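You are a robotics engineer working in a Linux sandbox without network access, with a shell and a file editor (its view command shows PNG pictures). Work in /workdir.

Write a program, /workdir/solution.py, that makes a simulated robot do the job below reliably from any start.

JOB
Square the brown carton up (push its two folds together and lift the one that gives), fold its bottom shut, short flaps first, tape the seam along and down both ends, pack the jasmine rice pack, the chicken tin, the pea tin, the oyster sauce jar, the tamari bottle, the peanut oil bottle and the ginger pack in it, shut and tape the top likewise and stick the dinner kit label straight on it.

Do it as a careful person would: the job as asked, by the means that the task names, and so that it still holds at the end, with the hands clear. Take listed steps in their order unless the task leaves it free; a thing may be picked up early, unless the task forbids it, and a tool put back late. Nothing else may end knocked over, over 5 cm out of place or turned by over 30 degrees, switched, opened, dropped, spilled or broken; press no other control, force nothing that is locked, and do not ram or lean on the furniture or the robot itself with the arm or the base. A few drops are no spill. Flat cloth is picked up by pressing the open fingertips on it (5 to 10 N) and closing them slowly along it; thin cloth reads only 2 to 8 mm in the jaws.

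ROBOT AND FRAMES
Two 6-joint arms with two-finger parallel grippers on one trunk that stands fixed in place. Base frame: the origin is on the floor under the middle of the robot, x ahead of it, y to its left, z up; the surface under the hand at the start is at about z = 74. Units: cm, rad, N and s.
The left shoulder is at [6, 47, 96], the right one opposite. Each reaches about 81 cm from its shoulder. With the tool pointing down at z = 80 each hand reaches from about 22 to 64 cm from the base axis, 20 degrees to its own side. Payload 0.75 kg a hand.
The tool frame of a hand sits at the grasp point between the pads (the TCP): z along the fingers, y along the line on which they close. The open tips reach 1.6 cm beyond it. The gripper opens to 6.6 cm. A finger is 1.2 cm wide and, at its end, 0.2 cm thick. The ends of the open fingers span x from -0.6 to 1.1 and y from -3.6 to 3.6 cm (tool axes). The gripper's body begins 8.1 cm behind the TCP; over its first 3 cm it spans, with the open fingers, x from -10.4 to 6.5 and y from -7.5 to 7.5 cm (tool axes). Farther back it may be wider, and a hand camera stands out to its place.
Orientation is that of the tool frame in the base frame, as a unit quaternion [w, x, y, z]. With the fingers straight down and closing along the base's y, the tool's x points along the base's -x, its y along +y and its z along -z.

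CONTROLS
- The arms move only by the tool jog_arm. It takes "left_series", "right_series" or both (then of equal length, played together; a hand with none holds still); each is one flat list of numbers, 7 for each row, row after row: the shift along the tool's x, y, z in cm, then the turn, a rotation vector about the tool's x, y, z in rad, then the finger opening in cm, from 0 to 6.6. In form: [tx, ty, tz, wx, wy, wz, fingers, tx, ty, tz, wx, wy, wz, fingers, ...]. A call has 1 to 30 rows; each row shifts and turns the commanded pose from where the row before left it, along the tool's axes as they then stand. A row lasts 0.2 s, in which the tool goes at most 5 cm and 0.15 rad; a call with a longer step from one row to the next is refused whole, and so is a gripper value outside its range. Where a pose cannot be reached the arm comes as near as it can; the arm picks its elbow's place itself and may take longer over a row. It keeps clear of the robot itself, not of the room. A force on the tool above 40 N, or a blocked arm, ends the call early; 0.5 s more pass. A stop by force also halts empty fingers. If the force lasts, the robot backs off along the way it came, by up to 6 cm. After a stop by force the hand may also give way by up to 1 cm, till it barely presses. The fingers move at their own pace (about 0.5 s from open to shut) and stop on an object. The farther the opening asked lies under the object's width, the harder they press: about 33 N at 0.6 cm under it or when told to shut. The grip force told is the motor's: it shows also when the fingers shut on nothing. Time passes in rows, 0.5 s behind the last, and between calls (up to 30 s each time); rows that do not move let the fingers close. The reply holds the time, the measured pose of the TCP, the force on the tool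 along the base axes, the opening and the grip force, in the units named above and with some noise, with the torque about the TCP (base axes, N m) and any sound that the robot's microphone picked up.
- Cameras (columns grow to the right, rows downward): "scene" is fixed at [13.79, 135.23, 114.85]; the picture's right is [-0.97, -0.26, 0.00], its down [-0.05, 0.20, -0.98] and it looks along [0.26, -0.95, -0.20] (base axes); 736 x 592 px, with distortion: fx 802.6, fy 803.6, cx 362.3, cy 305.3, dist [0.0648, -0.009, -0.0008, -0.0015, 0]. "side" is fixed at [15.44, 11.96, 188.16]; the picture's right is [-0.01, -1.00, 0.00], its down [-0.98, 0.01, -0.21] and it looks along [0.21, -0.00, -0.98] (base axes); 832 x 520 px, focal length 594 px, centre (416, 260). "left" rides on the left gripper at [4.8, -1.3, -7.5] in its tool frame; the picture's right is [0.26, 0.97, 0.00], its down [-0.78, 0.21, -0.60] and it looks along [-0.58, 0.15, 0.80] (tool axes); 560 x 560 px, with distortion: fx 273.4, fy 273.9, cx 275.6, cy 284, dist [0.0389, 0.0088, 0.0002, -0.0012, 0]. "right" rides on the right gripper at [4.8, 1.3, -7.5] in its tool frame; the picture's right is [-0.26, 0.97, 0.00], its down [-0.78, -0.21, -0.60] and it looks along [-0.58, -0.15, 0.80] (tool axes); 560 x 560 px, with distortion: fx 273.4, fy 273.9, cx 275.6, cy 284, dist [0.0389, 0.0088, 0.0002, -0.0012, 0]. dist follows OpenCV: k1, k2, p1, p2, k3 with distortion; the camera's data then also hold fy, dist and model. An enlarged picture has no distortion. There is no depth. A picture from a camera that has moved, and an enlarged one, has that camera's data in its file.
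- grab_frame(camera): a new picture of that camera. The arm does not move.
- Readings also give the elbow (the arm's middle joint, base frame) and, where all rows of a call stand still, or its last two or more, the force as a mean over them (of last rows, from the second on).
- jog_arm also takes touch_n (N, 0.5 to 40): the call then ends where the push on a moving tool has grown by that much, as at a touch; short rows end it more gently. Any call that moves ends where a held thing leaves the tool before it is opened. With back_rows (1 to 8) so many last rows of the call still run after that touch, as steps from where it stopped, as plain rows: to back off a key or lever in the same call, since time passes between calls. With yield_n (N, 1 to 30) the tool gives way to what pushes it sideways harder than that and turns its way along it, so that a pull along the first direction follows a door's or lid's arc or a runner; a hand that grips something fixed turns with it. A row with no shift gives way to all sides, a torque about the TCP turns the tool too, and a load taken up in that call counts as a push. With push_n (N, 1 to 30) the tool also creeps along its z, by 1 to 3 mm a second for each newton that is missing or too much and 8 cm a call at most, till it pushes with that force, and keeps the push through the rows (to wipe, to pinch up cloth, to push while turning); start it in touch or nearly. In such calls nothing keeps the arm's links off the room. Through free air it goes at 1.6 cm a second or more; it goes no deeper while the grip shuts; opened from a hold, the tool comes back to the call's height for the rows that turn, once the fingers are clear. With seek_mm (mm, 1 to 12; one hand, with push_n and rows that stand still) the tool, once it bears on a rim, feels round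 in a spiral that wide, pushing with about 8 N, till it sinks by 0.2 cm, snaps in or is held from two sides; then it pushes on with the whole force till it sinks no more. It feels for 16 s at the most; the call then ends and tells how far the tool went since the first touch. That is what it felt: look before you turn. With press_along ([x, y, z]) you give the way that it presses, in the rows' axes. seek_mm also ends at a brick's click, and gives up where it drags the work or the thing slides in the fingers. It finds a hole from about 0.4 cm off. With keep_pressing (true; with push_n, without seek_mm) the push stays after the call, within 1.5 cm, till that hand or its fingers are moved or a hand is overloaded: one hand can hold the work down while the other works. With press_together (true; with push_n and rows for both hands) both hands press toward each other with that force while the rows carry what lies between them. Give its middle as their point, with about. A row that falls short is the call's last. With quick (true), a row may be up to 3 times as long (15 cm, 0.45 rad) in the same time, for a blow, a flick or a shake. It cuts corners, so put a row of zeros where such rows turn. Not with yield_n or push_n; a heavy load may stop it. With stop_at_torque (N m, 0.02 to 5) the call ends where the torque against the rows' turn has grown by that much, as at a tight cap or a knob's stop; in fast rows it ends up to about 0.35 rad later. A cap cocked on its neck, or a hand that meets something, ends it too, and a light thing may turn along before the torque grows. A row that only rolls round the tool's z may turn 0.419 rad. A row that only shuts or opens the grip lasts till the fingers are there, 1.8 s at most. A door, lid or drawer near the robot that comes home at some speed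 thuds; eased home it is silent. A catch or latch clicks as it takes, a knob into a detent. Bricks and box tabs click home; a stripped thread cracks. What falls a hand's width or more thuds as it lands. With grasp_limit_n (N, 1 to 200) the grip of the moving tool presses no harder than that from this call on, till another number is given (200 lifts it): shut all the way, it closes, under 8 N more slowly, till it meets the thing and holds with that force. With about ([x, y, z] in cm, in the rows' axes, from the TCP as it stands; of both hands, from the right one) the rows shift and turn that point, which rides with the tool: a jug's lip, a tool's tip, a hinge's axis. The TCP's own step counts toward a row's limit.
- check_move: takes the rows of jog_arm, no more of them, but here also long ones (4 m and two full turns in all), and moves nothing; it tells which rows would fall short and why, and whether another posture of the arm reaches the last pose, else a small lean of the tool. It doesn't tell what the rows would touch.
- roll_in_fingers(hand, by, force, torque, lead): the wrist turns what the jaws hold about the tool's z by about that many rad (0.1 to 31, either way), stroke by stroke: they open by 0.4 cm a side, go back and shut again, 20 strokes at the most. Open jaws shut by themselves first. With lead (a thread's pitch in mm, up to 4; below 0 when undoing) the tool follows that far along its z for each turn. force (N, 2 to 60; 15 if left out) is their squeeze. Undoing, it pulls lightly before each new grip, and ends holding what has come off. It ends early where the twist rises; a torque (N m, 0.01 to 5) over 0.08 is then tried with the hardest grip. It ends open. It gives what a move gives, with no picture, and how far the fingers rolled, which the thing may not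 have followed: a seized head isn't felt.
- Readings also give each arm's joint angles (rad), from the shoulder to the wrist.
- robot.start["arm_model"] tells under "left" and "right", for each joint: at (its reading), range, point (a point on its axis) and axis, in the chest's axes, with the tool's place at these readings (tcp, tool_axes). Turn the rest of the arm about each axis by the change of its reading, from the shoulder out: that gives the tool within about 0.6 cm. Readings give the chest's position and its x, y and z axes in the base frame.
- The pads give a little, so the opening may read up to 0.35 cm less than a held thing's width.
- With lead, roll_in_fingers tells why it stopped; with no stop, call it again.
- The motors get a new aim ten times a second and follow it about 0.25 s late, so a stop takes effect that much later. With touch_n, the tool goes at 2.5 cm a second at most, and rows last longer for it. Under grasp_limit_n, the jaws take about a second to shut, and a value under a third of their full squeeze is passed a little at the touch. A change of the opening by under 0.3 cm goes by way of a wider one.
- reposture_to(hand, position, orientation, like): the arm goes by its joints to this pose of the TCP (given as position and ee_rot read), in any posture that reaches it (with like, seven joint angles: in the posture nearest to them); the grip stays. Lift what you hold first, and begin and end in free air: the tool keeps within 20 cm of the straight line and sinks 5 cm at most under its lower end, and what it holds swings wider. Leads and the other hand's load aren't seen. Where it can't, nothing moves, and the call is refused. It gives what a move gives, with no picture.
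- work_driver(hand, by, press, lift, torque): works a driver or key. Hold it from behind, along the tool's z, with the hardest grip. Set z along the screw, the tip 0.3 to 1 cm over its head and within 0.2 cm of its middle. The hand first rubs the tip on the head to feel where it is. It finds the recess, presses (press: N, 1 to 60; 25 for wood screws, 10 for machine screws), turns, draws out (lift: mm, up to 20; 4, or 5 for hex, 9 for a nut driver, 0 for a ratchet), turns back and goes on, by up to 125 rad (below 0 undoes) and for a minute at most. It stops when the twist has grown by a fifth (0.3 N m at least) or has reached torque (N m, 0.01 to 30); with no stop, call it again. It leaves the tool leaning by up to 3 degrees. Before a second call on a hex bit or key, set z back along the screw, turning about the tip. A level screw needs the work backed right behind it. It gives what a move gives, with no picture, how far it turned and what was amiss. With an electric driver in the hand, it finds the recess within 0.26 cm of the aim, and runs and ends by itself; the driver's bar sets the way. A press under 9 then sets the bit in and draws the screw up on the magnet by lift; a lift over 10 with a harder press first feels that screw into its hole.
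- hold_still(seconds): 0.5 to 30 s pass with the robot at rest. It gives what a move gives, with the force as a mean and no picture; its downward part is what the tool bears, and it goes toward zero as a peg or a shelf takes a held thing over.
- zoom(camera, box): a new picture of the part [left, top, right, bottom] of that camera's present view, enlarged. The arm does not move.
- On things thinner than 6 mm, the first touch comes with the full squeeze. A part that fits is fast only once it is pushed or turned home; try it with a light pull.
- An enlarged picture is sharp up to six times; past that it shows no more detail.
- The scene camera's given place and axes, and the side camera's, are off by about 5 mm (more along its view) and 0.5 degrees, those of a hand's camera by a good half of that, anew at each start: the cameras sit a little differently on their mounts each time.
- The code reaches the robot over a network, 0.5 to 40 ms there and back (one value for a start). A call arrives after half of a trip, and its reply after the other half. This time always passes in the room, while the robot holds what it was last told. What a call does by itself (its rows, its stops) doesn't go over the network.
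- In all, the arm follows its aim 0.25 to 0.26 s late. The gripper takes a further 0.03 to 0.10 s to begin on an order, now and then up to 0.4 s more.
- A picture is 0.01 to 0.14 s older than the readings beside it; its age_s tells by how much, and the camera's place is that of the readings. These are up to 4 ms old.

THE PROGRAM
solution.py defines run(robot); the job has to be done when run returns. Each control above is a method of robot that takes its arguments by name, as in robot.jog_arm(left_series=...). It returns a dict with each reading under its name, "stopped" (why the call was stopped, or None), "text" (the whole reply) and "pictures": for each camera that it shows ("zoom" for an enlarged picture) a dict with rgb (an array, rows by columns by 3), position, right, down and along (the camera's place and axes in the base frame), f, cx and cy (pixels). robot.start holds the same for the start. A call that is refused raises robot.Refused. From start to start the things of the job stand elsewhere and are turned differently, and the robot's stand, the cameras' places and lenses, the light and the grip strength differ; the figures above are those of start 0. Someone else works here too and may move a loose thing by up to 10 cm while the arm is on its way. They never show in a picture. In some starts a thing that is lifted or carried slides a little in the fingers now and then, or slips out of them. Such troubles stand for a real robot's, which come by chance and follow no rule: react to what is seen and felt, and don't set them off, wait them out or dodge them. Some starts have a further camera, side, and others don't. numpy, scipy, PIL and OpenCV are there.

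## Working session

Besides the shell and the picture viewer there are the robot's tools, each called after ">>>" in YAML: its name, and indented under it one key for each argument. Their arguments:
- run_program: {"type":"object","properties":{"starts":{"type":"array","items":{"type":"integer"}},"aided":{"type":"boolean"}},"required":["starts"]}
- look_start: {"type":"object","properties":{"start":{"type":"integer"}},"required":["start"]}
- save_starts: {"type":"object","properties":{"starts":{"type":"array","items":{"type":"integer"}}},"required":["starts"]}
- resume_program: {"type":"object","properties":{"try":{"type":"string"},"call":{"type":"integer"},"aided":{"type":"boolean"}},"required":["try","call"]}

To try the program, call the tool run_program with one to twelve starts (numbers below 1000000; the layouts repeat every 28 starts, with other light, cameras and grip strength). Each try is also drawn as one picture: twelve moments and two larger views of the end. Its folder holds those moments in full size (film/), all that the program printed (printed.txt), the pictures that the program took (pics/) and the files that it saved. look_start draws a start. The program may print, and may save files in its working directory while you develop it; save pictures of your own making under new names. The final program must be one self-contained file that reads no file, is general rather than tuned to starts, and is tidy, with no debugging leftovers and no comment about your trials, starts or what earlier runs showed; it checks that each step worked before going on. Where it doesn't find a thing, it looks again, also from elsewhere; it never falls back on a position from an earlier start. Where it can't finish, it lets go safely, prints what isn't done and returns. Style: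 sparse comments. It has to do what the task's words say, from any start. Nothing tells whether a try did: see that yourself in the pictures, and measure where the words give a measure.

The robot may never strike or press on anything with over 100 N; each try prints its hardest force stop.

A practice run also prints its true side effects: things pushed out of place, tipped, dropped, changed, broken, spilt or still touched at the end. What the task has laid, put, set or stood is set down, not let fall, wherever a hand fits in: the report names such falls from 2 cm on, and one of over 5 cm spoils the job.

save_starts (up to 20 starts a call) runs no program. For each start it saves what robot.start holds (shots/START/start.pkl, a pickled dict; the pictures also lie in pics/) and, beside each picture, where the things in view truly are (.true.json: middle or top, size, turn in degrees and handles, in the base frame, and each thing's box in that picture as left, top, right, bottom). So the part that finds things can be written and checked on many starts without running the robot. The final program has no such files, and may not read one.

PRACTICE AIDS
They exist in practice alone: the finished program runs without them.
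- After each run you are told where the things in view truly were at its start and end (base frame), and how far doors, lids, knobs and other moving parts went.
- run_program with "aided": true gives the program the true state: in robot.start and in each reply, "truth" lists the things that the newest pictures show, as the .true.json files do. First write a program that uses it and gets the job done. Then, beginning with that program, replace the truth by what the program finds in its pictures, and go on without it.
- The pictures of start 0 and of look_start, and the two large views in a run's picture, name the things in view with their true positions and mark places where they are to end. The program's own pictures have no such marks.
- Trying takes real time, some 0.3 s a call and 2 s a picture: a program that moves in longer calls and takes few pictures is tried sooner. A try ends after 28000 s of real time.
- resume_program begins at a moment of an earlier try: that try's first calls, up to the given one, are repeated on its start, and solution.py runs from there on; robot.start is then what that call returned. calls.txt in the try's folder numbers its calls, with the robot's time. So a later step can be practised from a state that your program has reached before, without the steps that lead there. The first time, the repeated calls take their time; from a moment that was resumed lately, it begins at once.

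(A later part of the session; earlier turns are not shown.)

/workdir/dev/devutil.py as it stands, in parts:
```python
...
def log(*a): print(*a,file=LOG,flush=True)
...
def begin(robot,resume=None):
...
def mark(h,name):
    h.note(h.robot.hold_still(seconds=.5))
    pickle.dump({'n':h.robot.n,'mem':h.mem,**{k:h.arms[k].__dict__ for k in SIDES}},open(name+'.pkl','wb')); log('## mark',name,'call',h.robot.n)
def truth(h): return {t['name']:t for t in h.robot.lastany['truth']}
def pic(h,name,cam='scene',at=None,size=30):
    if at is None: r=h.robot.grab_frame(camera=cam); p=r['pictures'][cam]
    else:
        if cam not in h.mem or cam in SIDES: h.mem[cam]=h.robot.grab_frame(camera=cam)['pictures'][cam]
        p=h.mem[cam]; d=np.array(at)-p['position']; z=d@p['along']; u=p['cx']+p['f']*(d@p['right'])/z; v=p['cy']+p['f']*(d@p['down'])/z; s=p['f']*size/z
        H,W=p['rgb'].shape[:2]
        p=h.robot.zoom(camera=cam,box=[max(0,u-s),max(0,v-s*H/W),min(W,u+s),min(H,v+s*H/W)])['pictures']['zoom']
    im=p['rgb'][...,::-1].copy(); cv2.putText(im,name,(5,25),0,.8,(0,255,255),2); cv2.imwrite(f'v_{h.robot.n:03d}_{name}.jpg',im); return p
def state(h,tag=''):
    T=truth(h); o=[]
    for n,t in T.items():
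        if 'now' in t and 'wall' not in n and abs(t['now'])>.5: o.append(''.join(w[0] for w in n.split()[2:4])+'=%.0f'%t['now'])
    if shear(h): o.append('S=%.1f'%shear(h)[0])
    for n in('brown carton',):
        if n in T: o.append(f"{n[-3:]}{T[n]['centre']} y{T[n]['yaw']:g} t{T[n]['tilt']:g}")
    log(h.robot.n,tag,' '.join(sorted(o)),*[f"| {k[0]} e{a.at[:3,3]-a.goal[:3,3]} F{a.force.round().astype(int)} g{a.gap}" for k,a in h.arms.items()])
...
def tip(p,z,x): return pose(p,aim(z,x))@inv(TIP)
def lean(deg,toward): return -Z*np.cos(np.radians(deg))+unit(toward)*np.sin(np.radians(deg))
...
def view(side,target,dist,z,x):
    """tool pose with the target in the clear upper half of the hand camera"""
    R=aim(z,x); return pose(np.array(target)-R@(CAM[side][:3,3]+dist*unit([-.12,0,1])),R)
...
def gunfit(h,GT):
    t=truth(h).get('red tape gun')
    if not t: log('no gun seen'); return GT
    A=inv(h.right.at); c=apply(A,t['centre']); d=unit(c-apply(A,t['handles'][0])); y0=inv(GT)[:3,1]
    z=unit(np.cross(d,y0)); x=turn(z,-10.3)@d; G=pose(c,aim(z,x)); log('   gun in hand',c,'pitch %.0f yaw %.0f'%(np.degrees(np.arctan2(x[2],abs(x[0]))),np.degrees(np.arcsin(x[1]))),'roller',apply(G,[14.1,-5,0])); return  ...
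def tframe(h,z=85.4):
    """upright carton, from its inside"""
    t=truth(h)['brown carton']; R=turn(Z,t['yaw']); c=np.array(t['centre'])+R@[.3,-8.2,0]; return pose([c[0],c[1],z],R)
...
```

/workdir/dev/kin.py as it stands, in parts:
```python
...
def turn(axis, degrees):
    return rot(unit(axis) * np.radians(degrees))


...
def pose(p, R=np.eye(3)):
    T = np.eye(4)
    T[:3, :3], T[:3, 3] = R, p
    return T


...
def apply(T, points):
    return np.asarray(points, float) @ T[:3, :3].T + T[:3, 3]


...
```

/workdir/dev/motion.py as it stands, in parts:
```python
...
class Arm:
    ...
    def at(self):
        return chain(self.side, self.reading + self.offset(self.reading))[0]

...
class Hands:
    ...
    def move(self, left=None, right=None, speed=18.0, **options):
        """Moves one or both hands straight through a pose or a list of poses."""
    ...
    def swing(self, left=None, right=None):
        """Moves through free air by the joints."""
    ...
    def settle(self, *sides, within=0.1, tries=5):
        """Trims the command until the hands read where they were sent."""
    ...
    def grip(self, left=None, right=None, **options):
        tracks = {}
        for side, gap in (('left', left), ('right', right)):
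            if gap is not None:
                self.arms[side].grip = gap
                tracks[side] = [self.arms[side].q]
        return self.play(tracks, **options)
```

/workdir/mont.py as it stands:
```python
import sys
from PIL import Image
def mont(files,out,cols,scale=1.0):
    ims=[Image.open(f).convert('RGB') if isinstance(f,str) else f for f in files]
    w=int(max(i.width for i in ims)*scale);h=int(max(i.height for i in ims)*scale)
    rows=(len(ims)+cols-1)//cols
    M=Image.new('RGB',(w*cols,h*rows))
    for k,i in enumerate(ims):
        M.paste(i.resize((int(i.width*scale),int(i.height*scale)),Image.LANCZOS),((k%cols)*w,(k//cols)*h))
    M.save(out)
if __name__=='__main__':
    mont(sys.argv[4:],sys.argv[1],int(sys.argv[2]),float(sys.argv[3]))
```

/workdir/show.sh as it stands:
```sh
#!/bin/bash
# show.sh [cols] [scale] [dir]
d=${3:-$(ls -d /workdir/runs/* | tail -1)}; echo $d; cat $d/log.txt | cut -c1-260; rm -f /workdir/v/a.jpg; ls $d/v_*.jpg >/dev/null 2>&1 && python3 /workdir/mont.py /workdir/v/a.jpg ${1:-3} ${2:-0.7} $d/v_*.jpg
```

```bash
cd /workdir; ./show.sh 4 .55
```

```text
/workdir/runs/052_start26
[(np.float64(0.6286201764653623), array([-1.1, -0. ,  2.3, -0.9,  0.4, -1.9])), (np.float64(0.28877666528303825), array([0.4, 0.9, 0.7, 0.7, 1.2, 1.9]))]
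287 3 S=87.6 lb=90 lt=-73 rb=90 rt=-63 ton[41.8, 7.0, 79.7] y-24 t90 | l e[-0.4 -0.1 -0.5] F[-8  9  2] g0.0 | r e[ 0.1 -0.3 -0.8] F[19  7 -1] g0.01
288 5 S=87.6 bt=-69 lt=-26 rb=90 rt=-20 ton[41.8, 6.8, 79.7] y-23 t90 | l e[-0.3 -0.4  0.2] F[-8  9  4] g0.0 | r e[ 0.1 -0.4 -1.1] F[16  6 -1] g0.01
289 7 S=87.6 bt=-69 ft=-68 lt=20 rt=24 ton[41.8, 6.8, 79.7] y-23 t90 | l e[-0.3 -0.1 -0.4] F[-7  7  0] g0.0 | r e[ 0.1 -0.4 -0.9] F[15  6 -3] g0.01
290 10 S=87.6 ft=-78 lt=91 rt=86 ton[41.8, 6.8, 79.7] y-23 t90 | l e[-0.2 -0.1  0.3] F[-9  8  6] g0.0 | r e[ 0.5 -0.3  0.4] F[4 0 6] g0.01
292 rest S=87.6 bt=-77 ft=-68 lt=30 rt=87 ton[41.8, 6.8, 79.7] y-23 t90 | l e[-0.1  0.2 -0.8] F[ 3 -3 -2] g0.0 | r e[ 0.4 -0.3  0.4] F[4 0 6] g0.01
294 wedge S=87.6 bt=-69 ft=-68 lt=98 rt=98 ton[41.8, 6.8, 79.7] y-23 t90 | l e[ 0.  -0.1  0.4] F[ 1 -2  6] g6.6 | r e[-0.2  0.1 -0.1] F[ 7  6 -2] g0.01
295 alone S=87.6 bt=-69 fb=90 ft=-68 lt=99 rt=99 ton[41.8, 6.8, 79.7] y-23 t90 | l e[ 0.  -0.2  0.4] F[ 0 -1  6] g6.6 | r e[-0.1 -0.3 -0.3] F[ 7  6 -1] g0.01
## mark wedge call 297
299  S=87.6 bt=-29 fb=90 ft=-68 lt=98 rt=100 ton[42.0, 7.1, 79.7] y-22 t90 | l e[ 0.3 -0.   0.3] F[1 0 6] g6.57 | r e[-0.1 -0.1 -0. ] F[-4 -5 -3] g0.01
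300 right long S=87.6 bt=88 fb=90 ft=-68 lt=98 rt=100 ton[42.0, 7.1, 79.7] y-22 t90 | l e[ 0.3 -0.   0.2] F[-5  4  5] g6.57 | r e[0.  0.4 0.6] F[1 4 7] g0.01
302  S=87.6 bt=89 ft=-68 lt=90 rt=90 ton[42.0, 7.1, 79.7] y-22 t90 | l e[-0.3 -0.2 -0.6] F[10 -5 -2] g0.0 | r e[0.  0.3 0.6] F[1 2 7] g0.01
303  S=87.6 bt=90 ft=-26 lt=90 rt=90 ton[42.0, 7.1, 79.7] y-23 t90 | l e[ 0.2  0.  -0.9] F[ 0  3 -6] g0.0 | r e[0.1 0.2 0.5] F[0 1 9] g0.01
304 left long S=87.6 bt=90 ft=90 lt=90 rt=90 ton[42.0, 7.1, 79.7] y-23 t90 | l e[-0.  -0.2  0.7] F[ 5 -4  9] g0.0 | r e[0.1 0.2 0.5] F[2 4 8] g0.01
## mark shut call 306
```

View /workdir/v/a.jpg

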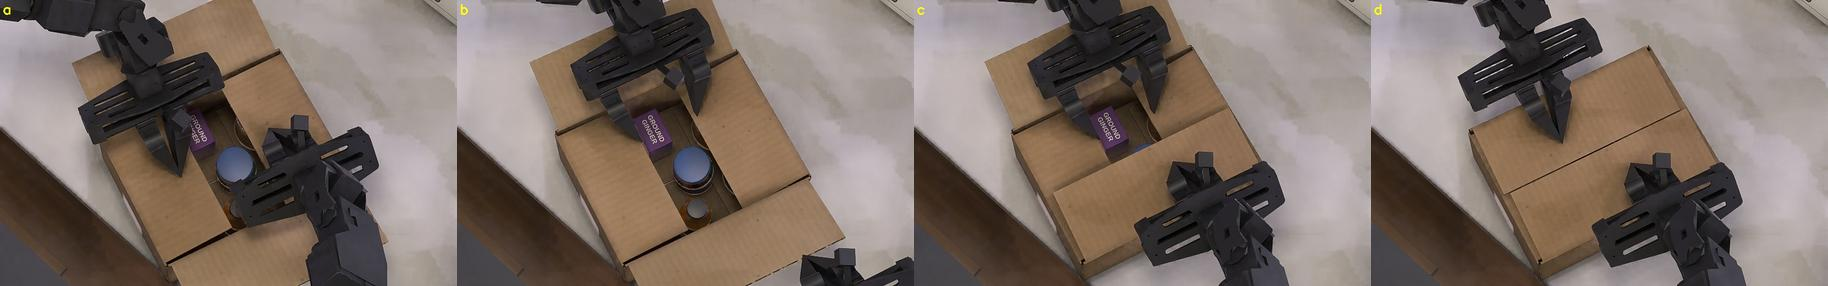

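```bash
cd /workdir; grep -n "heard" runs/044_start26/log.txt | cut -c1-200; cat > solution.py <<'E'
import sys; sys.path.insert(0,'/workdir/dev')
from devutil import *
def run(robot):
    h=begin(robot,'052_start26/shut'); K=tframe(h,85.35)
    H=K@tip([-6,0,-.5],lean(40,X-Y),Y-X); h.move(pose([0,0,3])@h.left.goal); h.left.grip=6.6; h.move(pose([0,5,8])@h.left.goal); state(h)
    O=lambda *d:K@pose(d)@inv(K)@H
    h.swing(O(0,4,10)); h.move([O(0,2.5,8),O(0,1.5,4),H],speed=8); state(h)
    h.move(right=pose([0,-10,12])@h.right.goal); h.right.grip=4.5; state(h)
    G=pose([47.4,-34.3,76.9],turn(Z,5)); G0=pose([-4.5,-1.7,0.3],aim(-Z,X))
    h.swing(right=pose([0,0,22])@G@G0); h.move(right=G@G0,speed=10); h.settle('right',within=.2,tries=2); h.grip(right=0); h.move(right=pose([4,0,25])@G@G0@pose([0,0,0],turn(Z,15)),speed=8)
    GT=inv(pose([0,0,0],turn(Y,-36))@inv(G0)); GT=gunfit(h,GT); h.right.weight=3.5; h.right.weight_at=apply(inv(GT),[3,0,0])
    def P(x,z,a): return K@pose([x,0,z],np.column_stack([-Z,X,-Y])@turn(Z,a))@pose([-14.1,5,0])@GT
    h.swing(right=pose([-6,-14,8])@P(14,-3,3)); K=tframe(h,85.35); GT=gunfit(h,GT); h.move(right=[P(15,4,0),P(14,-3,0)]); GT=gunfit(h,GT); h.mem['GT']=GT; pic(h,'g','right'); mark(h,'wall')
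    def go(*A):
        for a in A:
            h.move(right=P(*a),speed=4); G=inv(K)@h.right.at@inv(GT); log(h.robot.n,a,'roller',apply(G,[14.1,-5,0]),h.right.force)
    go((14,-4,-5),(9.3,-4,-7),(9.3,-1,-5),(11,.8,0),(10.7,1.7,0),(10.3,.6,0),(6,.6,0),(0,.6,0))
    h.move([pose([0,0,3])@h.left.goal,pose([0,14,5])@h.left.goal]); state(h); go((-5,.6,5))
    H=K@tip([3,5.5,-.9],lean(45,.5*X-Y),Y-.5*X); h.swing(pose([2,5,3])@H); h.move([pose([0,0,3])@H,H],speed=6); state(h)
    go((-10.8,.6,5),(-13.5,1,10),(-14.5,0,62),(-14,-1.7,62),(-11.6,-1.7,65),(-11.6,-3.5,65),(-11.6,-5.5,65)); pic(h,'down','scene',[22,5,88],22); gunfit(h,GT); mark(h,'down')
    go((-14,-6,55),(-16,-6,30),(-17,-6,15)); pic(h,'off','scene',[25,5,82],10); go((-18,-3,15),(-18,3,15)); pic(h,'off','scene',[25,5,82],10)
    h.move(right=pose([5,-20,10])@h.right.goal); pic(h,'off','scene',[25,5,82],10)
    G=pose([46.25,-34,76.9],turn(Z,5))
    h.swing(right=pose([4,0,25])@G@G0@pose([0,0,0],turn(Z,15))); h.move(right=pose([4,0,11])@G@G0,speed=8); h.right.weight=1; h.move(right=G@G0,speed=8); h.right.weight=0; h.grip(right=4.5); h.move(right=pose([0,0,15])@G@G0)
    h.move([pose([0,0,3])@h.left.goal,pose([0,15,10])@h.left.goal]); state(h); h.right.grip=6.6
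    h.swing(right=view('right',[63,-31,81],18,[1,.5,-.5],Z)); mark(h,'taped'); pic(h,'l','right',[63,-31,80],10); pic(h,'l','scene',[66,-31,80],10); pic(h,'l','side',[66,-31,80],14); pic(h,'t','side',[39,0,85],20)
E
python3 dev/dry.py | grep -v roller
```

```text
2:   -- call 145 {'heard': 'rip'}
4:   -- call 146 {'heard': 'rip'}
8:   -- call 149 {'heard': 'rip'}
10:   -- call 150 {'heard': 'rip'}
12:   -- call 151 {'heard': 'rip'}
14:   -- call 153 {'heard': 'rip, rip'}
18:   -- call 157 {'heard': 'rip, rip'}
23:   -- call 161 {'heard': 'rip'}
25:   -- call 162 {'heard': 'rip'}
34:   -- call 170 {'heard': 'snap'}
dry ok
```

>>> resume_program:
  try: "052_start26"
  call: 306
  aided: true

```text
start 26: the program ran to its end; ended at 690 s after 60 calls; force stops 0; side effects: none; picture: runs/053_start26/film.png
truly, at the start (base frame, cm): brown carton middle [44.7, 8.0, 74.2], turned -90.0 degrees; jasmine rice pack middle [31.3, 38.6, 78.4], turned 162.0 degrees; brown carton inside top [39.7, 8.0, 82.3], turned -90.0 degrees; chicken tin middle [53.1, 30.5, 77.0], turned 168.0 degrees; pea tin middle [63.1, 13.4, 77.7], turned 106.0 degrees; oyster sauce jar middle [35.6, 47.8, 77.3], turned -118.0 degrees; tamari bottle middle [61.1, 44.0, 78.5], turned 158.0 degrees; peanut oil bottle middle [52.9, 22.9, 78.0], turned 94.0 degrees; ginger pack middle [38.9, 40.2, 77.0], turned 29.0 degrees; dinner kit label middle [66.7, -31.0, 81.5], turned -90.0 degrees; brown carton back bottom flap middle [35.1, -8.0, 75.1], turned to 0.0 degrees (shut 90.0, open 0.0); brown carton front bottom flap middle [35.1, 8.0, 74.2], turned to 0.0 degrees (shut 90.0, open 0.0); brown carton left bottom flap middle [35.5, 11.0, 74.8], turned to 0.0 degrees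 (shut 90.0, open 0.0); brown carton back wall middle [44.7, -8.0, 75.1], turned to 178.0 degrees (shut 90.0, open 0.0); brown carton left wall middle [44.7, 11.0, 74.8], turned to 2.0 degrees (shut 90.0, open 0.0); brown carton back top flap middle [54.3, -8.0, 75.1], turned to 0.0 degrees (shut 90.0, open 0.0)
truly, at the end (base frame, cm): brown carton middle [42.0, 7.0, 79.7], turned -22.0 degrees; jasmine rice pack middle [31.1, 0.4, 79.1], turned 158.0 degrees; brown carton inside top [38.8, -0.5, 74.8], turned -22.0 degrees; chicken tin middle [46.3, 0.1, 77.7], turned -142.0 degrees; pea tin middle [44.5, -6.3, 78.4], turned 73.0 degrees; oyster sauce jar middle [40.2, -1.7, 77.8], turned -139.0 degrees; tamari bottle middle [33.4, 5.7, 79.2], turned 136.0 degrees; peanut oil bottle middle [36.4, -5.4, 78.3], turned 20.0 degrees; ginger pack middle [40.0, 4.4, 77.3], turned -111.0 degrees; dinner kit label middle [66.7, -31.0, 81.5], turned -90.0 degrees; red tape gun middle [47.0, -34.2, 76.9], turned 5.0 degrees; label feeder middle [69.3, -31.0, 77.7], turned -90.0 degrees; brown carton front top flap middle [40.4, 3.3, 85.3], turned to 90.3 degrees (shut 90.0, open 0.0); brown carton left top flap middle [32.6, 2.2, 84.9], turned to 90.0 degrees (shut 90.0, open 0.0); brown carton right top flap middle [45.7, -3.5, 84.9], turned to 90.0 degrees (shut 90.0, open 0.0); brown carton back top flap middle [37.9, -4.6, 85.3], turned to 90.0 degrees (shut 90.0, open 0.0)
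truly, parts that move: brown carton back bottom flap turns from 90 (shut) to 0 (open) degrees: 0 at the start, 0 to 0 on the way, 0 at the end; brown carton front bottom flap turns from 90 (shut) to 0 (open) degrees: 0 at the start, 0 to 90 on the way, 90 at the end; brown carton left bottom flap turns from 90 (shut) to 0 (open) degrees: 0 at the start, 0 to 89.8 on the way, 89.7 at the end; brown carton back wall turns from 90 (shut) to 0 (open) degrees: 178 at the start, 92.4 to 178 on the way, 92.4 at the end; brown carton left wall turns from 90 (shut) to 0 (open) degrees: 2 at the start, 2 to 87.6 on the way, 87.6 at the end; brown carton back top flap turns from 90 (shut) to 0 (open) degrees: 0 at the start, -77.1 to 90.3 on the way, 90 at the end; brown carton left top flap turns from 90 (shut) to 0 (open) degrees: -72.8 at the start, -73.4 to 99.1 on the way, 90 at the end; brown carton front top flap turns from 90 (shut) to 0 (open) degrees: -68.3 at the start, -78.5 to 90.3 on the way, 90.3 at the end
```

```bash
cd /workdir; ./show.sh 3 .75
```

```text
/workdir/runs/053_start26
308  S=87.6 bt=90 ft=35 lt=90 rt=90 ton[42.0, 7.1, 79.7] y-23 t90 | l e[ 0.1  0.4 -0.3] F[ 9 -7  0] g6.59 | r e[0.1 0.2 0.5] F[1 2 8] g0.02
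310  S=87.6 bt=90 ft=90 lt=90 rt=90 ton[42.0, 7.1, 79.7] y-23 t90 | l e[ 0.3 -0.   1. ] F[ 0  5 14] g6.59 | r e[0.1 0.2 0.5] F[-1  3  8] g0.02
311  S=87.6 bt=90 ft=90 lb=90 lt=90 ton[42.0, 7.0, 79.7] y-23 t90 | l e[ 0.4 -0.1  1. ] F[ 1  5 14] g6.58 | r e[ 0.1 -0.3 -0.5] F[ 7  6 -1] g0.02
   gun in hand [ 4.  -1.4  3.2] pitch 40 yaw 1 roller [14.8  3.7 12.1]
   gun in hand [ 4.3 -1.5  3.1] pitch 40 yaw -1 roller [15.1  3.3 12.2]
   gun in hand [ 4.2 -1.6  2.9] pitch 41 yaw -1 roller [14.9  3.2 12.1]
## mark wall call 322
323 (14, -4, -5) roller [14.1  0.2 -3.3] [-16.6  -7.4  -6. ]
   -- call 324 {'heard': 'rip'}
324 (9.3, -4, -7) roller [11.3 -0.2 -4.6] [20.   6.4 -3.3]
325 (9.3, -1, -5) roller [11.1 -0.4 -1.9] [  4.   -1.  -10.7]
326 (11, 0.8, 0) roller [11.7  0.1  0.1] [ 2.1 -0.4 -9.2]
327 (10.7, 1.7, 0) roller [11.3  0.2  1.3] [ 1.6 -0.9 -9.8]
328 (10.3, 0.6, 0) roller [11.6  0.3  0.8] [18.1  8.1  0.9]
   -- call 329 {'heard': 'rip'}
329 (6, 0.6, 0) roller [8.9 0.1 1. ] [18.1  6.6  1. ]
   -- call 330 {'heard': 'rip'}
330 (0, 0.6, 0) roller [0.5 0.9 1.7] [10.8  7.5  4.8]
331  S=87.6 ft=90 lb=90 lt=90 rt=90 ton[42.0, 7.0, 79.7] y-22 t90 | l e[-0.3 -0.1 -0.5] F[ 6 -6 -2] g6.58 | r e[0.2 0.1 1.2] F[10  8  4] g2.18
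   -- call 332 {'heard': 'rip, rip'}
332 (-5, 0.6, 5) roller [-4.8  1.   1.8] [8.3 9.5 3.1]
334  S=87.6 bt=90 ft=90 lt=90 rt=90 ton[42.0, 7.0, 79.7] y-22 t90 | l e[ 0.4 -0.5  1.4] F[ 1  1 13] g6.58 | r e[0.1 0.2 1.3] F[6 8 3] g2.18
   -- call 335 {'heard': 'rip, rip'}
335 (-10.8, 0.6, 5) roller [-10.5   1.3   1.7] [6.  9.7 4.7]
336 (-13.5, 1, 10) roller [-13.6   0.1   1.2] [-1.4 -3.3 -9.2]
337 (-14.5, 0, 62) roller [-14.5   0.    0.5] [  4.3 -12.2  -4.1]
338 (-14, -1.7, 62) roller [-14.    0.2  -1.1] [-1.1  2.3 -0.6]
   -- call 339 {'heard': 'rip'}
339 (-11.6, -1.7, 65) roller [-12.5   0.2  -1.7] [-5.6  4.3 -0.3]
340 (-11.6, -3.5, 65) roller [-12.5   0.3  -3.2] [-5.4  3.8  0.7]
   -- call 341 {'heard': 'rip'}
341 (-11.6, -5.5, 65) roller [-12.5   0.3  -5.3] [-3.8  3.2  0.5]
   gun in hand [ 4.3 -1.9  3.2] pitch 37 yaw 3 roller [15.4  3.8 11.6]
## mark down call 343
344 (-14, -6, 55) roller [-13.6  -0.3  -6.5] [-3.  12.8 -9.1]
345 (-16, -6, 30) roller [-15.7  -0.2  -6.7] [ 0.2 13.5 -5.5]
346 (-17, -6, 15) roller [-17.3   0.1  -6.5] [ 2.2 13.5 -5.4]
348 (-18, -3, 15) roller [-18.1   0.   -3.7] [  0.5   0.1 -11.1]
349 (-18, 3, 15) roller [-18.1   0.3   2.5] [  0.2   0.9 -10. ]
   -- call 351 {'heard': 'snap'}
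358  bt=90 fb=90 ft=90 lt=90 rt=90 ton[42.0, 7.0, 79.7] y-22 t90 | l e[ 0.2  0.1 -0.5] F[ 9 -4 -1] g6.58 | r e[ 0.1  0.  -0.3] F[ 1  0 -6] g4.48
## mark taped call 361
```

View /workdir/v/a.jpg

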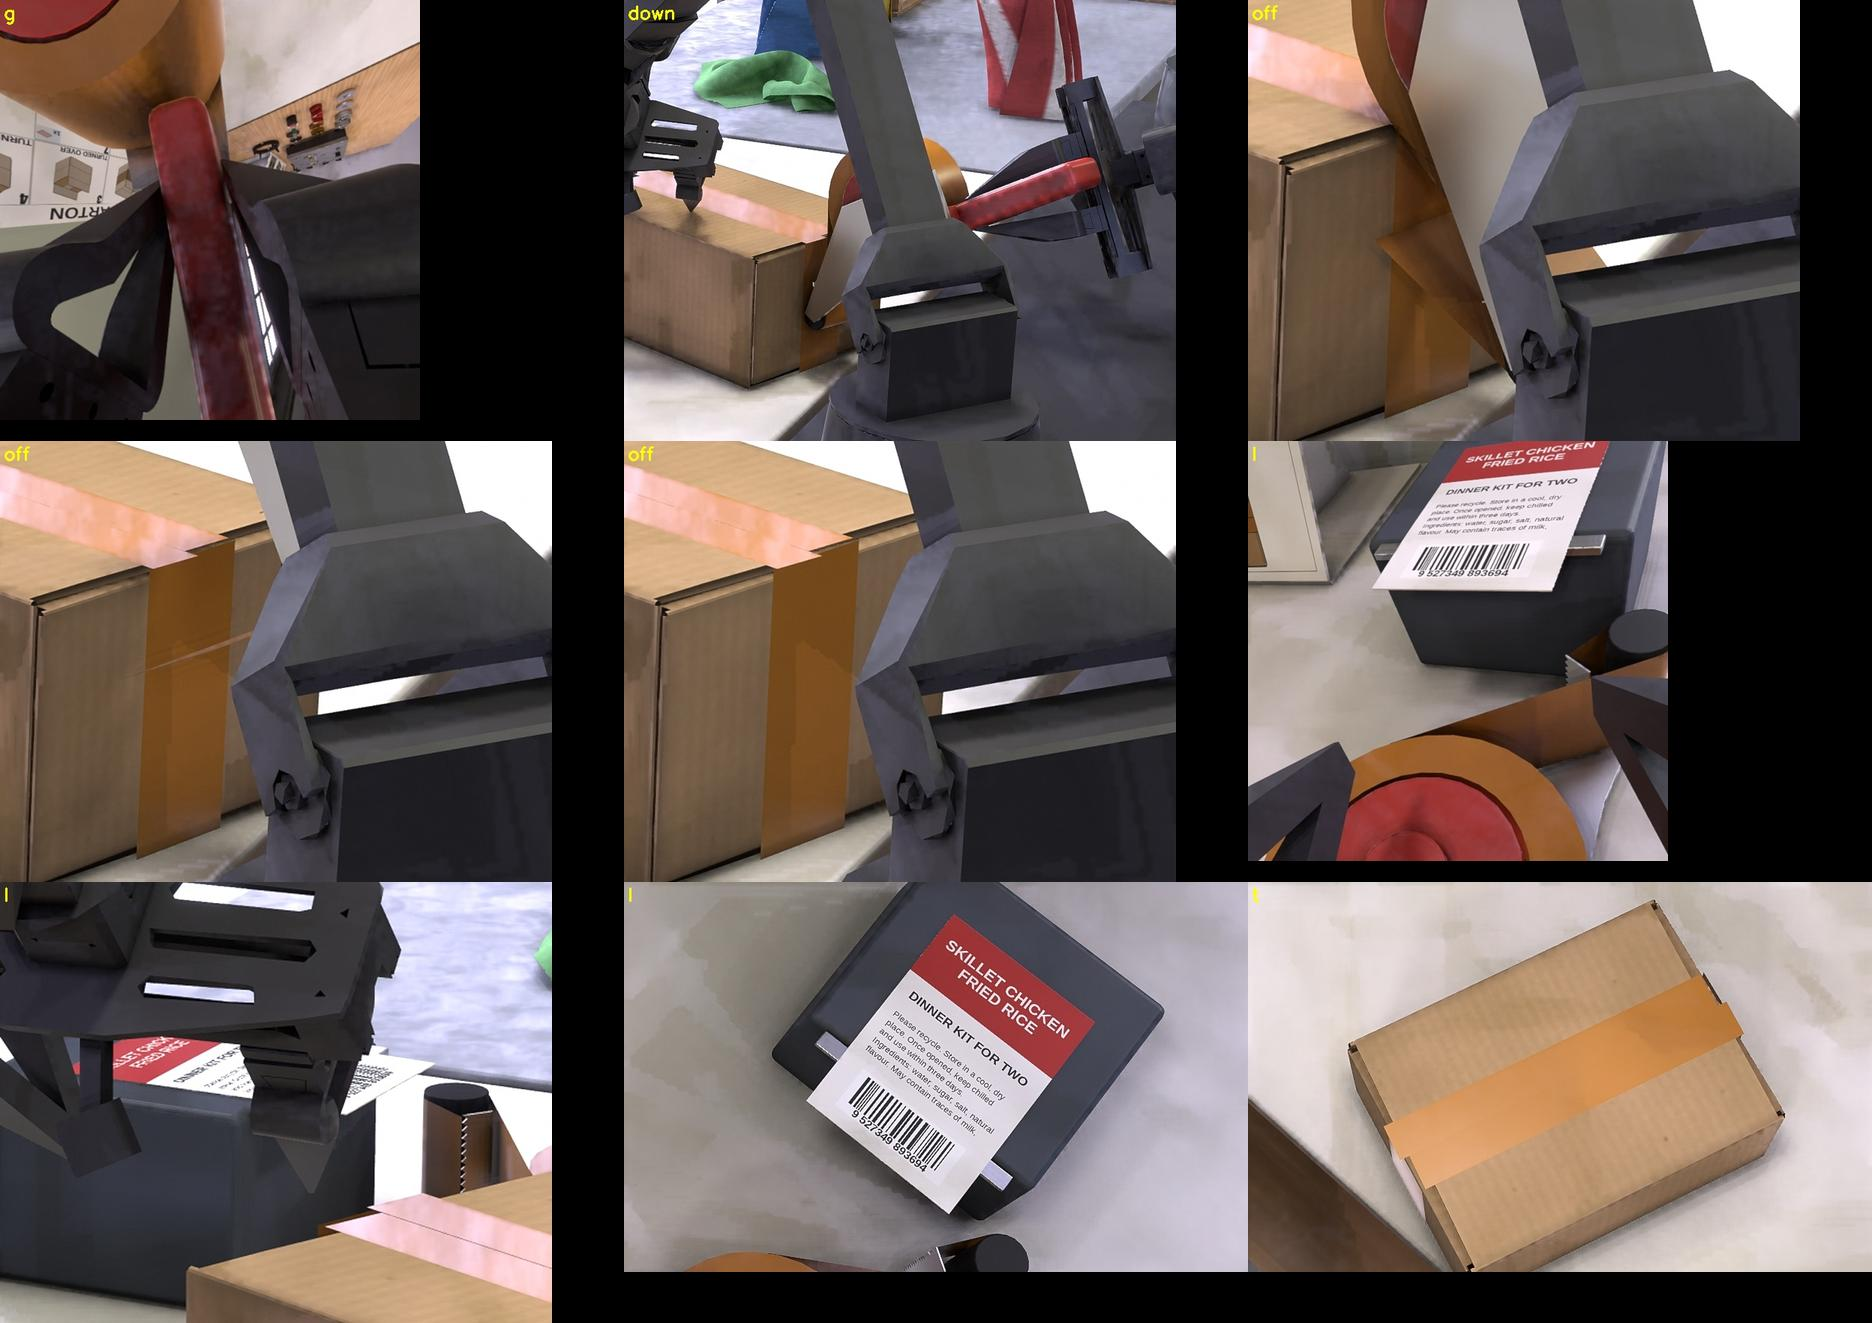

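```bash
cd /workdir; ls runs/053_start26/film; python3 -c "
import cv2
im=cv2.imread('runs/053_start26/film.png'); print(im.shape); h=im.shape[0]; cv2.imwrite('v/a.jpg',im[int(h*.58):])"
```

```text
00_553s.png
01_553s.png
02_583s.png
03_583s.png
04_615s.png
05_615s.png
06_650s.png
07_650s.png
08_685s.png
09_685s.png
10_690s.png
11_690s.png
(1000, 1280, 3)
```

View /workdir/v/a.jpg

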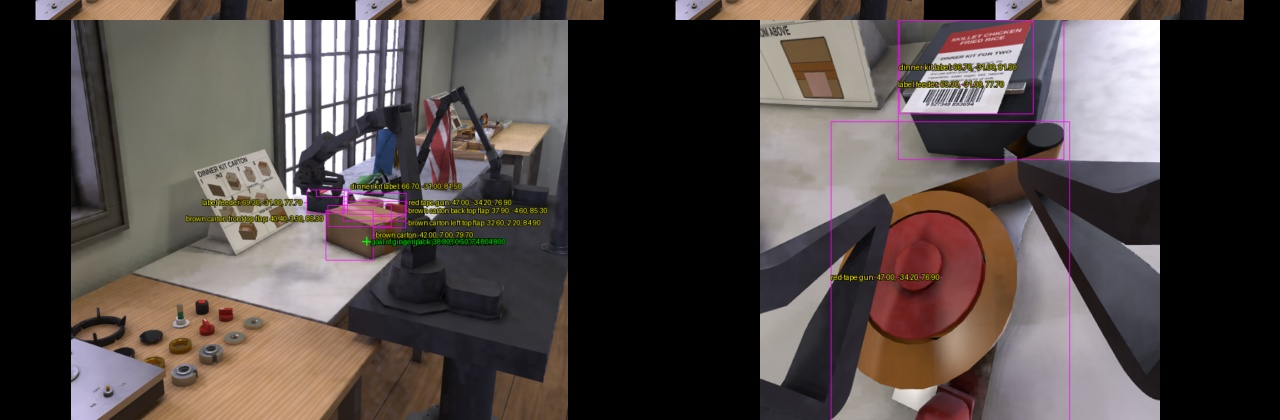

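```bash
cd /workdir; cat > solution.py <<'E'
import sys; sys.path.insert(0,'/workdir/dev')
from devutil import *
def run(robot):
    h=begin(robot,'053_start26/taped'); K=tframe(h,85.35)
    h.swing(view('left',[75,0,84],25,[1,-.3,-.5],Z)); pic(h,'sheet','left',[75,-3,82],11); h.swing(pose([35,30,103],aim(-Z,-X)))
    h.move(right=pose([0,0,8])@h.right.goal); h.swing(right=view('right',apply(K,[11,0,-3]),24,[-.1,1,-.7],-Z)); pic(h,'far','right',apply(K,[11,0,-3]),8)
    L=pose([66.7,-31,81.5]); G=tip([-5.7+1.3,0,-.9],lean(50,X),Y); h.right.grip=3.6
    def lab(n): log(n,truth(h).get('dinner kit label') if h.robot.n else 0,h.right.gap,h.right.lag,h.right.force); pic(h,n,'scene',h.right.at[:3,3]+[4,0,0],9)
    h.swing(right=pose([-4,0,10])@L@G); h.move(right=L@pose([-3.5,0,.6])@G); h.settle('right',within=.2,tries=2); h.move(right=L@pose([0,0,.4])@G,speed=4); lab('open'); mark(h,'at')
    h.grip(right=0); lab('shut'); h.move(right=L@pose([-1,0,2])@G,speed=3); lab('up'); h.move(right=L@pose([-3,0,5])@G,speed=3); lab('up2'); h.move(right=L@pose([-8,0,14])@G,speed=5); lab('off'); pic(h,'hand','right')
    h.move(right=L@tip([-12,0,14],lean(80,X),Y)); lab('level'); pic(h,'hand','right'); mark(h,'held')
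E
python3 dev/dry.py | tail -3
```

```text
off 0 6.59 [ 0. -0.  0.] [3.2 0.6 3. ]
level 0 6.59 [ 0. -0.  0.] [3.2 0.6 3. ]
dry ok
```

>>> resume_program:
  try: "053_start26"
  call: 361
  aided: true

```text
start 26: the program ran to its end; ended at 729 s after 28 calls; force stops 0; side effects: kit label is still touched; kit label does not stay where it was left; picture: runs/054_start26/film.png
truly, at the start (base frame, cm): brown carton middle [44.7, 8.0, 74.2], turned -90.0 degrees; jasmine rice pack middle [31.3, 38.6, 78.4], turned 162.0 degrees; brown carton inside top [39.7, 8.0, 82.3], turned -90.0 degrees; chicken tin middle [53.1, 30.5, 77.0], turned 168.0 degrees; pea tin middle [63.1, 13.4, 77.7], turned 106.0 degrees; oyster sauce jar middle [35.6, 47.8, 77.3], turned -118.0 degrees; tamari bottle middle [61.1, 44.0, 78.5], turned 158.0 degrees; peanut oil bottle middle [52.9, 22.9, 78.0], turned 94.0 degrees; ginger pack middle [38.9, 40.2, 77.0], turned 29.0 degrees; dinner kit label middle [66.7, -31.0, 81.5], turned -90.0 degrees; brown carton back bottom flap middle [35.1, -8.0, 75.1], turned to 0.0 degrees (shut 90.0, open 0.0); brown carton front bottom flap middle [35.1, 8.0, 74.2], turned to 0.0 degrees (shut 90.0, open 0.0); brown carton left bottom flap middle [35.5, 11.0, 74.8], turned to 0.0 degrees (shut 90.0, open 0.0); brown carton back wall middle [44.7, -8.0, 75.1], turned to 178.0 degrees (shut 90.0, open 0.0); brown carton left wall middle [44.7, 11.0, 74.8], turned to 2.0 degrees (shut 90.0, open 0.0); brown carton back top flap middle [54.3, -8.0, 75.1], turned to 0.0 degrees (shut 90.0, open 0.0)
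truly, at the end (base frame, cm): brown carton middle [42.1, 6.8, 79.7], turned -23.0 degrees; dinner kit label middle [59.1, -30.9, 93.5], turned -90.0 degrees; red tape gun middle [47.0, -34.2, 76.9], turned 5.0 degrees; label feeder middle [69.4, -30.9, 77.7], turned -90.0 degrees; brown carton right top flap middle [45.7, -3.8, 84.9], turned to 90.0 degrees (shut 90.0, open 0.0); brown carton right wall middle [49.5, -5.2, 79.7], turned to 87.6 degrees (shut 90.0, open 0.0); brown carton back top flap middle [37.9, -4.7, 85.3], turned to 90.0 degrees (shut 90.0, open 0.0); brown carton back wall middle [36.3, -8.5, 79.7], turned to 92.4 degrees (shut 90.0, open 0.0); brown carton front top flap middle [40.5, 3.1, 85.3], turned to 90.3 degrees (shut 90.0, open 0.0); brown carton left top flap middle [32.7, 2.1, 84.9], turned to 90.0 degrees (shut 90.0, open 0.0); brown carton left wall middle [28.9, 3.5, 79.7], turned to 87.6 degrees (shut 90.0, open 0.0); brown carton right bottom flap middle [45.7, -3.8, 74.5], turned to 89.7 degrees (shut 90.0, open 0.0); brown carton front bottom flap middle [40.5, 3.1, 74.2], turned to 90.0 degrees (shut 90.0, open 0.0); knob bezel middle [41.7, 63.7, 74.4], turned -90.0 degrees
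truly, parts that move: brown carton back bottom flap turns from 90 (shut) to 0 (open) degrees: 0 at the start, 0 to 0 on the way, 0 at the end; brown carton front bottom flap turns from 90 (shut) to 0 (open) degrees: 0 at the start, 0 to 90 on the way, 90 at the end; brown carton left bottom flap turns from 90 (shut) to 0 (open) degrees: 0 at the start, 0 to 0 on the way, 0 at the end; brown carton back wall turns from 90 (shut) to 0 (open) degrees: 178 at the start, 92.4 to 178 on the way, 92.4 at the end; brown carton left wall turns from 90 (shut) to 0 (open) degrees: 2 at the start, 2 to 87.6 on the way, 87.6 at the end; brown carton back top flap turns from 90 (shut) to 0 (open) degrees: 0 at the start, 0 to 90.3 on the way, 90 at the end; brown carton front top flap turns from 90 (shut) to 0 (open) degrees: 90.1 at the start, 35.4 to 90.3 on the way, 90.3 at the end; brown carton left top flap turns from 90 (shut) to 0 (open) degrees: 89.8 at the start, 89.8 to 90 on the way, 90 at the end
```

```bash
cd /workdir; ./show.sh 4 .6
```

```text
/workdir/runs/054_start26
open {'name': 'dinner kit label', 'centre': [66.7, -31.0, 81.5], 'size': [7.6, 11.4, 0.0], 'yaw': -90.0, 'tilt': 0, 'foot_top_z': [81.4, 81.6]} 3.58 [ 0.2 -0.1  0.4] [-9.  -2.8  3.5]
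## mark at call 376
shut {'name': 'dinner kit label', 'centre': [67.4, -30.8, 81.9], 'size': [7.6, 11.4, 0.0], 'yaw': -90.0, 'tilt': 0, 'foot_top_z': [81.5, 82.3]} 0.33 [0.4 0.1 0.5] [-12.2  -2.3   8.9]
up {'name': 'dinner kit label', 'centre': [66.2, -30.9, 82.7], 'size': [7.6, 11.4, 0.0], 'yaw': -89.0, 'tilt': 21, 'foot_top_z': [81.5, 83.9]} 0.01 [ 0.3 -0.3  0.3] [ 9.9  1.6 -4. ]
up2 {'name': 'dinner kit label', 'centre': [63.7, -30.6, 83.6], 'size': [7.6, 11.4, 0.0], 'yaw': -90.0, 'tilt': 20, 'foot_top_z': [81.5, 85.7]} 0.02 [-0.1  0.1 -0.6] [ 9.5  2.2 -6.1]
off {'name': 'dinner kit label', 'centre': [57.5, -30.9, 90.3], 'size': [7.6, 11.4, 0.0], 'yaw': -90.0, 'tilt': 51, 'foot_top_z': [86.0, 94.6]} 0.02 [ 0.1 -0.1 -0.7] [ 9.6  3.9 -2.2]
level {'name': 'dinner kit label', 'centre': [59.2, -30.9, 93.6], 'size': [7.6, 11.4, 0.0], 'yaw': -90.0, 'tilt': 25, 'foot_top_z': [91.5, 95.7]} 0.02 [ 0.  -0.2 -0.2] [2.6 0.5 5.4]
## mark held call 389
```

View /workdir/v/a.jpg

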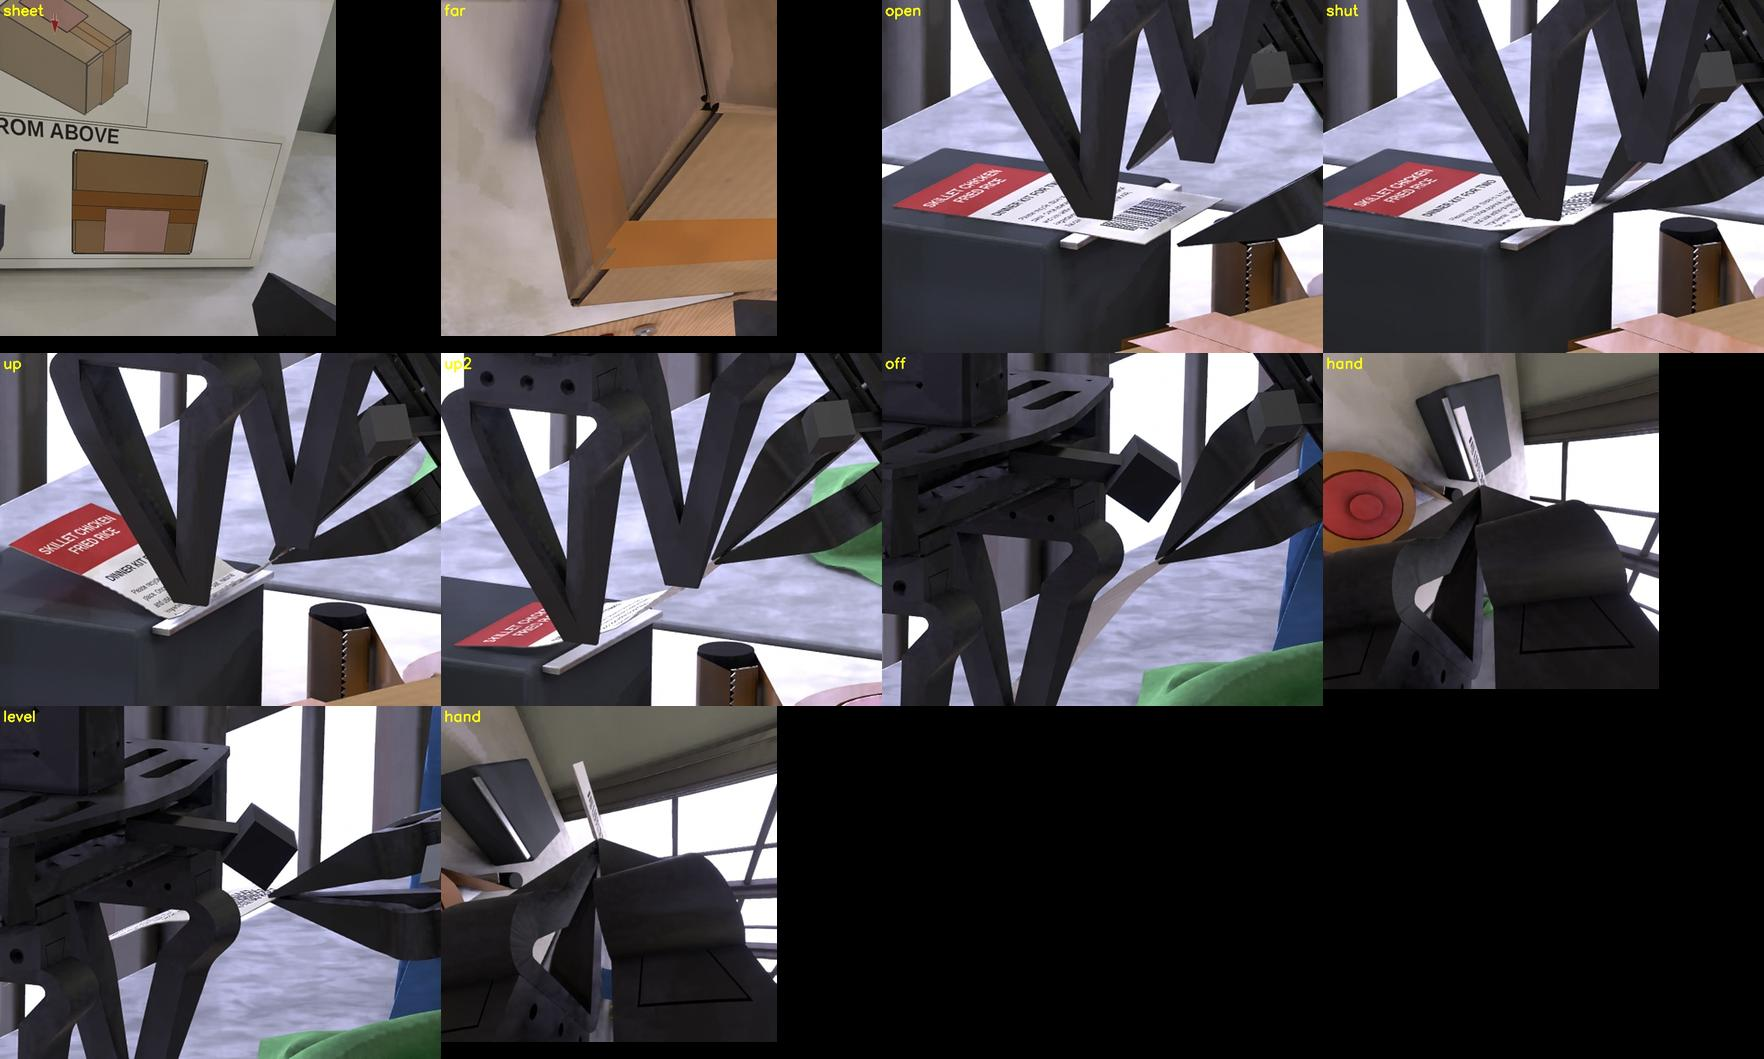

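```bash
cd /workdir; cat > solution.py <<'E'
import sys; sys.path.insert(0,'/workdir/dev')
from devutil import *
def run(robot):
    h=begin(robot,'054_start26/at'); K=pose([38.9,-.7,85.5],turn(Z,-22.6))
    h.swing(pose([25,40,103],aim(-Z,-X)))
    L=pose([61,-31,81.5]); G=lambda u,z:L@tip([u,0,z],lean(50,X),Y)
    def lab(n,p=1,at=None):
        t=truth(h).get('dinner kit label') if h.robot.n else 0; log(h.robot.n,n,t and (t['centre'],apply(inv(K),t['centre']),t['yaw'],t['tilt'],t['foot_top_z']),h.right.gap,h.right.lag,h.left.lag)
        if p: pic(h,n,'scene',h.right.at[:3,3]+[4,0,0] if at is None else at,9)
    h.move(right=G(2.3,-.7),speed=4); lab('in'); h.move(right=G(2.1,1),speed=3); lab('lift'); h.grip(right=0); lab('shut'); h.move(right=[G(0,5),G(-6,14)],speed=5); lab('off')
    P=lambda x,z,t=55:K@tip([x,-4,z],lean(t,X),Y)
    h.move(right=P(-5,14)); h.move(right=P(-2,8.5)); lab('over'); mark(h,'over')
    h.move(right=[P(-1.7,6.5),P(-3.2,4),P(-3.8,1.5)],speed=4); lab('down')
    Q=lambda x,y,z:K@tip([x,y-4,z],lean(40,.5*X-Y),-X); h.left.grip=0
    h.move(Q(2,6,12)); h.move([Q(3,0,3),Q(3,0,-.8)],speed=6); lab('press')
    h.move(right=P(-3.9,.6),speed=3); h.right.grip=1.2; h.move(right=P(-3.6,1),speed=2); lab('open'); h.move(right=[P(-8,1),P(-11,5)],speed=3); lab('out',at=apply(K,[0,-4,0])); h.move(right=pose([0,-15,8])@h.right.goal)
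    h.move(Q(3,0,4)); lab('free',at=apply(K,[0,-4,0])); mark(h,'laid')
    for x in(0,-2.5,-5,5):
        h.move([Q(x,0,2),Q(x,0,-.8),Q(x,0,2)],speed=6); lab(str(x),0)
    h.move(Q(0,15,12)); lab('end',at=apply(K,[0,-4,0])); pic(h,'t','side',[39,0,85],20); mark(h,'done')
E
python3 dev/dry.py | grep -v "^0"
```

```text
hands near 0.1 line [15]
hands near 0.3 line [16]
hands near -0.4 line [16]
hands near 0.1 line [16]
dry ok
```

>>> resume_program:
  try: "054_start26"
  call: 376
  aided: true

```text
start 26: the program ran to its end; ended at 762 s after 35 calls; force stops 0; side effects: none; picture: runs/055_start26/film.png
truly, at the start (base frame, cm): brown carton middle [44.7, 8.0, 74.2], turned -90.0 degrees; jasmine rice pack middle [31.3, 38.6, 78.4], turned 162.0 degrees; brown carton inside top [39.7, 8.0, 82.3], turned -90.0 degrees; chicken tin middle [53.1, 30.5, 77.0], turned 168.0 degrees; pea tin middle [63.1, 13.4, 77.7], turned 106.0 degrees; oyster sauce jar middle [35.6, 47.8, 77.3], turned -118.0 degrees; tamari bottle middle [61.1, 44.0, 78.5], turned 158.0 degrees; peanut oil bottle middle [52.9, 22.9, 78.0], turned 94.0 degrees; ginger pack middle [38.9, 40.2, 77.0], turned 29.0 degrees; dinner kit label middle [66.7, -31.0, 81.5], turned -90.0 degrees; brown carton back bottom flap middle [35.1, -8.0, 75.1], turned to 0.0 degrees (shut 90.0, open 0.0); brown carton front bottom flap middle [35.1, 8.0, 74.2], turned to 0.0 degrees (shut 90.0, open 0.0); brown carton left bottom flap middle [35.5, 11.0, 74.8], turned to 0.0 degrees (shut 90.0, open 0.0); brown carton back wall middle [44.7, -8.0, 75.1], turned to 178.0 degrees (shut 90.0, open 0.0); brown carton left wall middle [44.7, 11.0, 74.8], turned to 2.0 degrees (shut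 90.0, open 0.0); brown carton back top flap middle [54.3, -8.0, 75.1], turned to 0.0 degrees (shut 90.0, open 0.0)
truly, at the end (base frame, cm): brown carton middle [42.1, 6.8, 79.7], turned -23.0 degrees; dinner kit label middle [37.3, -3.8, 85.5], turned -112.0 degrees; brown carton front top flap middle [40.5, 3.1, 85.3], turned to 90.2 degrees (shut 90.0, open 0.0); brown carton left top flap middle [32.7, 2.1, 84.9], turned to 89.9 degrees (shut 90.0, open 0.0); brown carton right top flap middle [45.7, -3.8, 84.9], turned to 89.9 degrees (shut 90.0, open 0.0); brown carton back top flap middle [37.9, -4.8, 85.3], turned to 90.1 degrees (shut 90.0, open 0.0); brown carton back wall middle [36.3, -8.5, 79.7], turned to 92.4 degrees (shut 90.0, open 0.0); brown carton left wall middle [28.9, 3.5, 79.7], turned to 87.6 degrees (shut 90.0, open 0.0); brown carton right wall middle [49.5, -5.2, 79.7], turned to 87.6 degrees (shut 90.0, open 0.0); brown carton front bottom flap middle [40.5, 3.1, 74.2], turned to 90.0 degrees (shut 90.0, open 0.0); brown carton left bottom flap middle [32.7, 2.1, 74.5], turned to 89.7 degrees (shut 90.0, open 0.0); red tape gun middle [47.0, -34.2, 76.9], turned 5.0 degrees; carton leaflet middle [81.6, 8.0, 87.3], turned -90.0 degrees
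truly, parts that move: brown carton back bottom flap turns from 90 (shut) to 0 (open) degrees: 0 at the start, 0 to 0 on the way, 0 at the end; brown carton front bottom flap turns from 90 (shut) to 0 (open) degrees: 0 at the start, 0 to 90 on the way, 90 at the end; brown carton left bottom flap turns from 90 (shut) to 0 (open) degrees: 0 at the start, 0 to 89.7 on the way, 89.7 at the end; brown carton back wall turns from 90 (shut) to 0 (open) degrees: 178 at the start, 92.4 to 178 on the way, 92.4 at the end; brown carton left wall turns from 90 (shut) to 0 (open) degrees: 2 at the start, 2 to 87.6 on the way, 87.6 at the end; brown carton back top flap turns from 90 (shut) to 0 (open) degrees: 0 at the start, 0 to 90.1 on the way, 90.1 at the end; brown carton front top flap turns from 90 (shut) to 0 (open) degrees: 90.3 at the start, 90.2 to 90.3 on the way, 90.2 at the end; brown carton left top flap turns from 90 (shut) to 0 (open) degrees: 90 at the start, 89.9 to 90 on the way, 89.9 at the end
```

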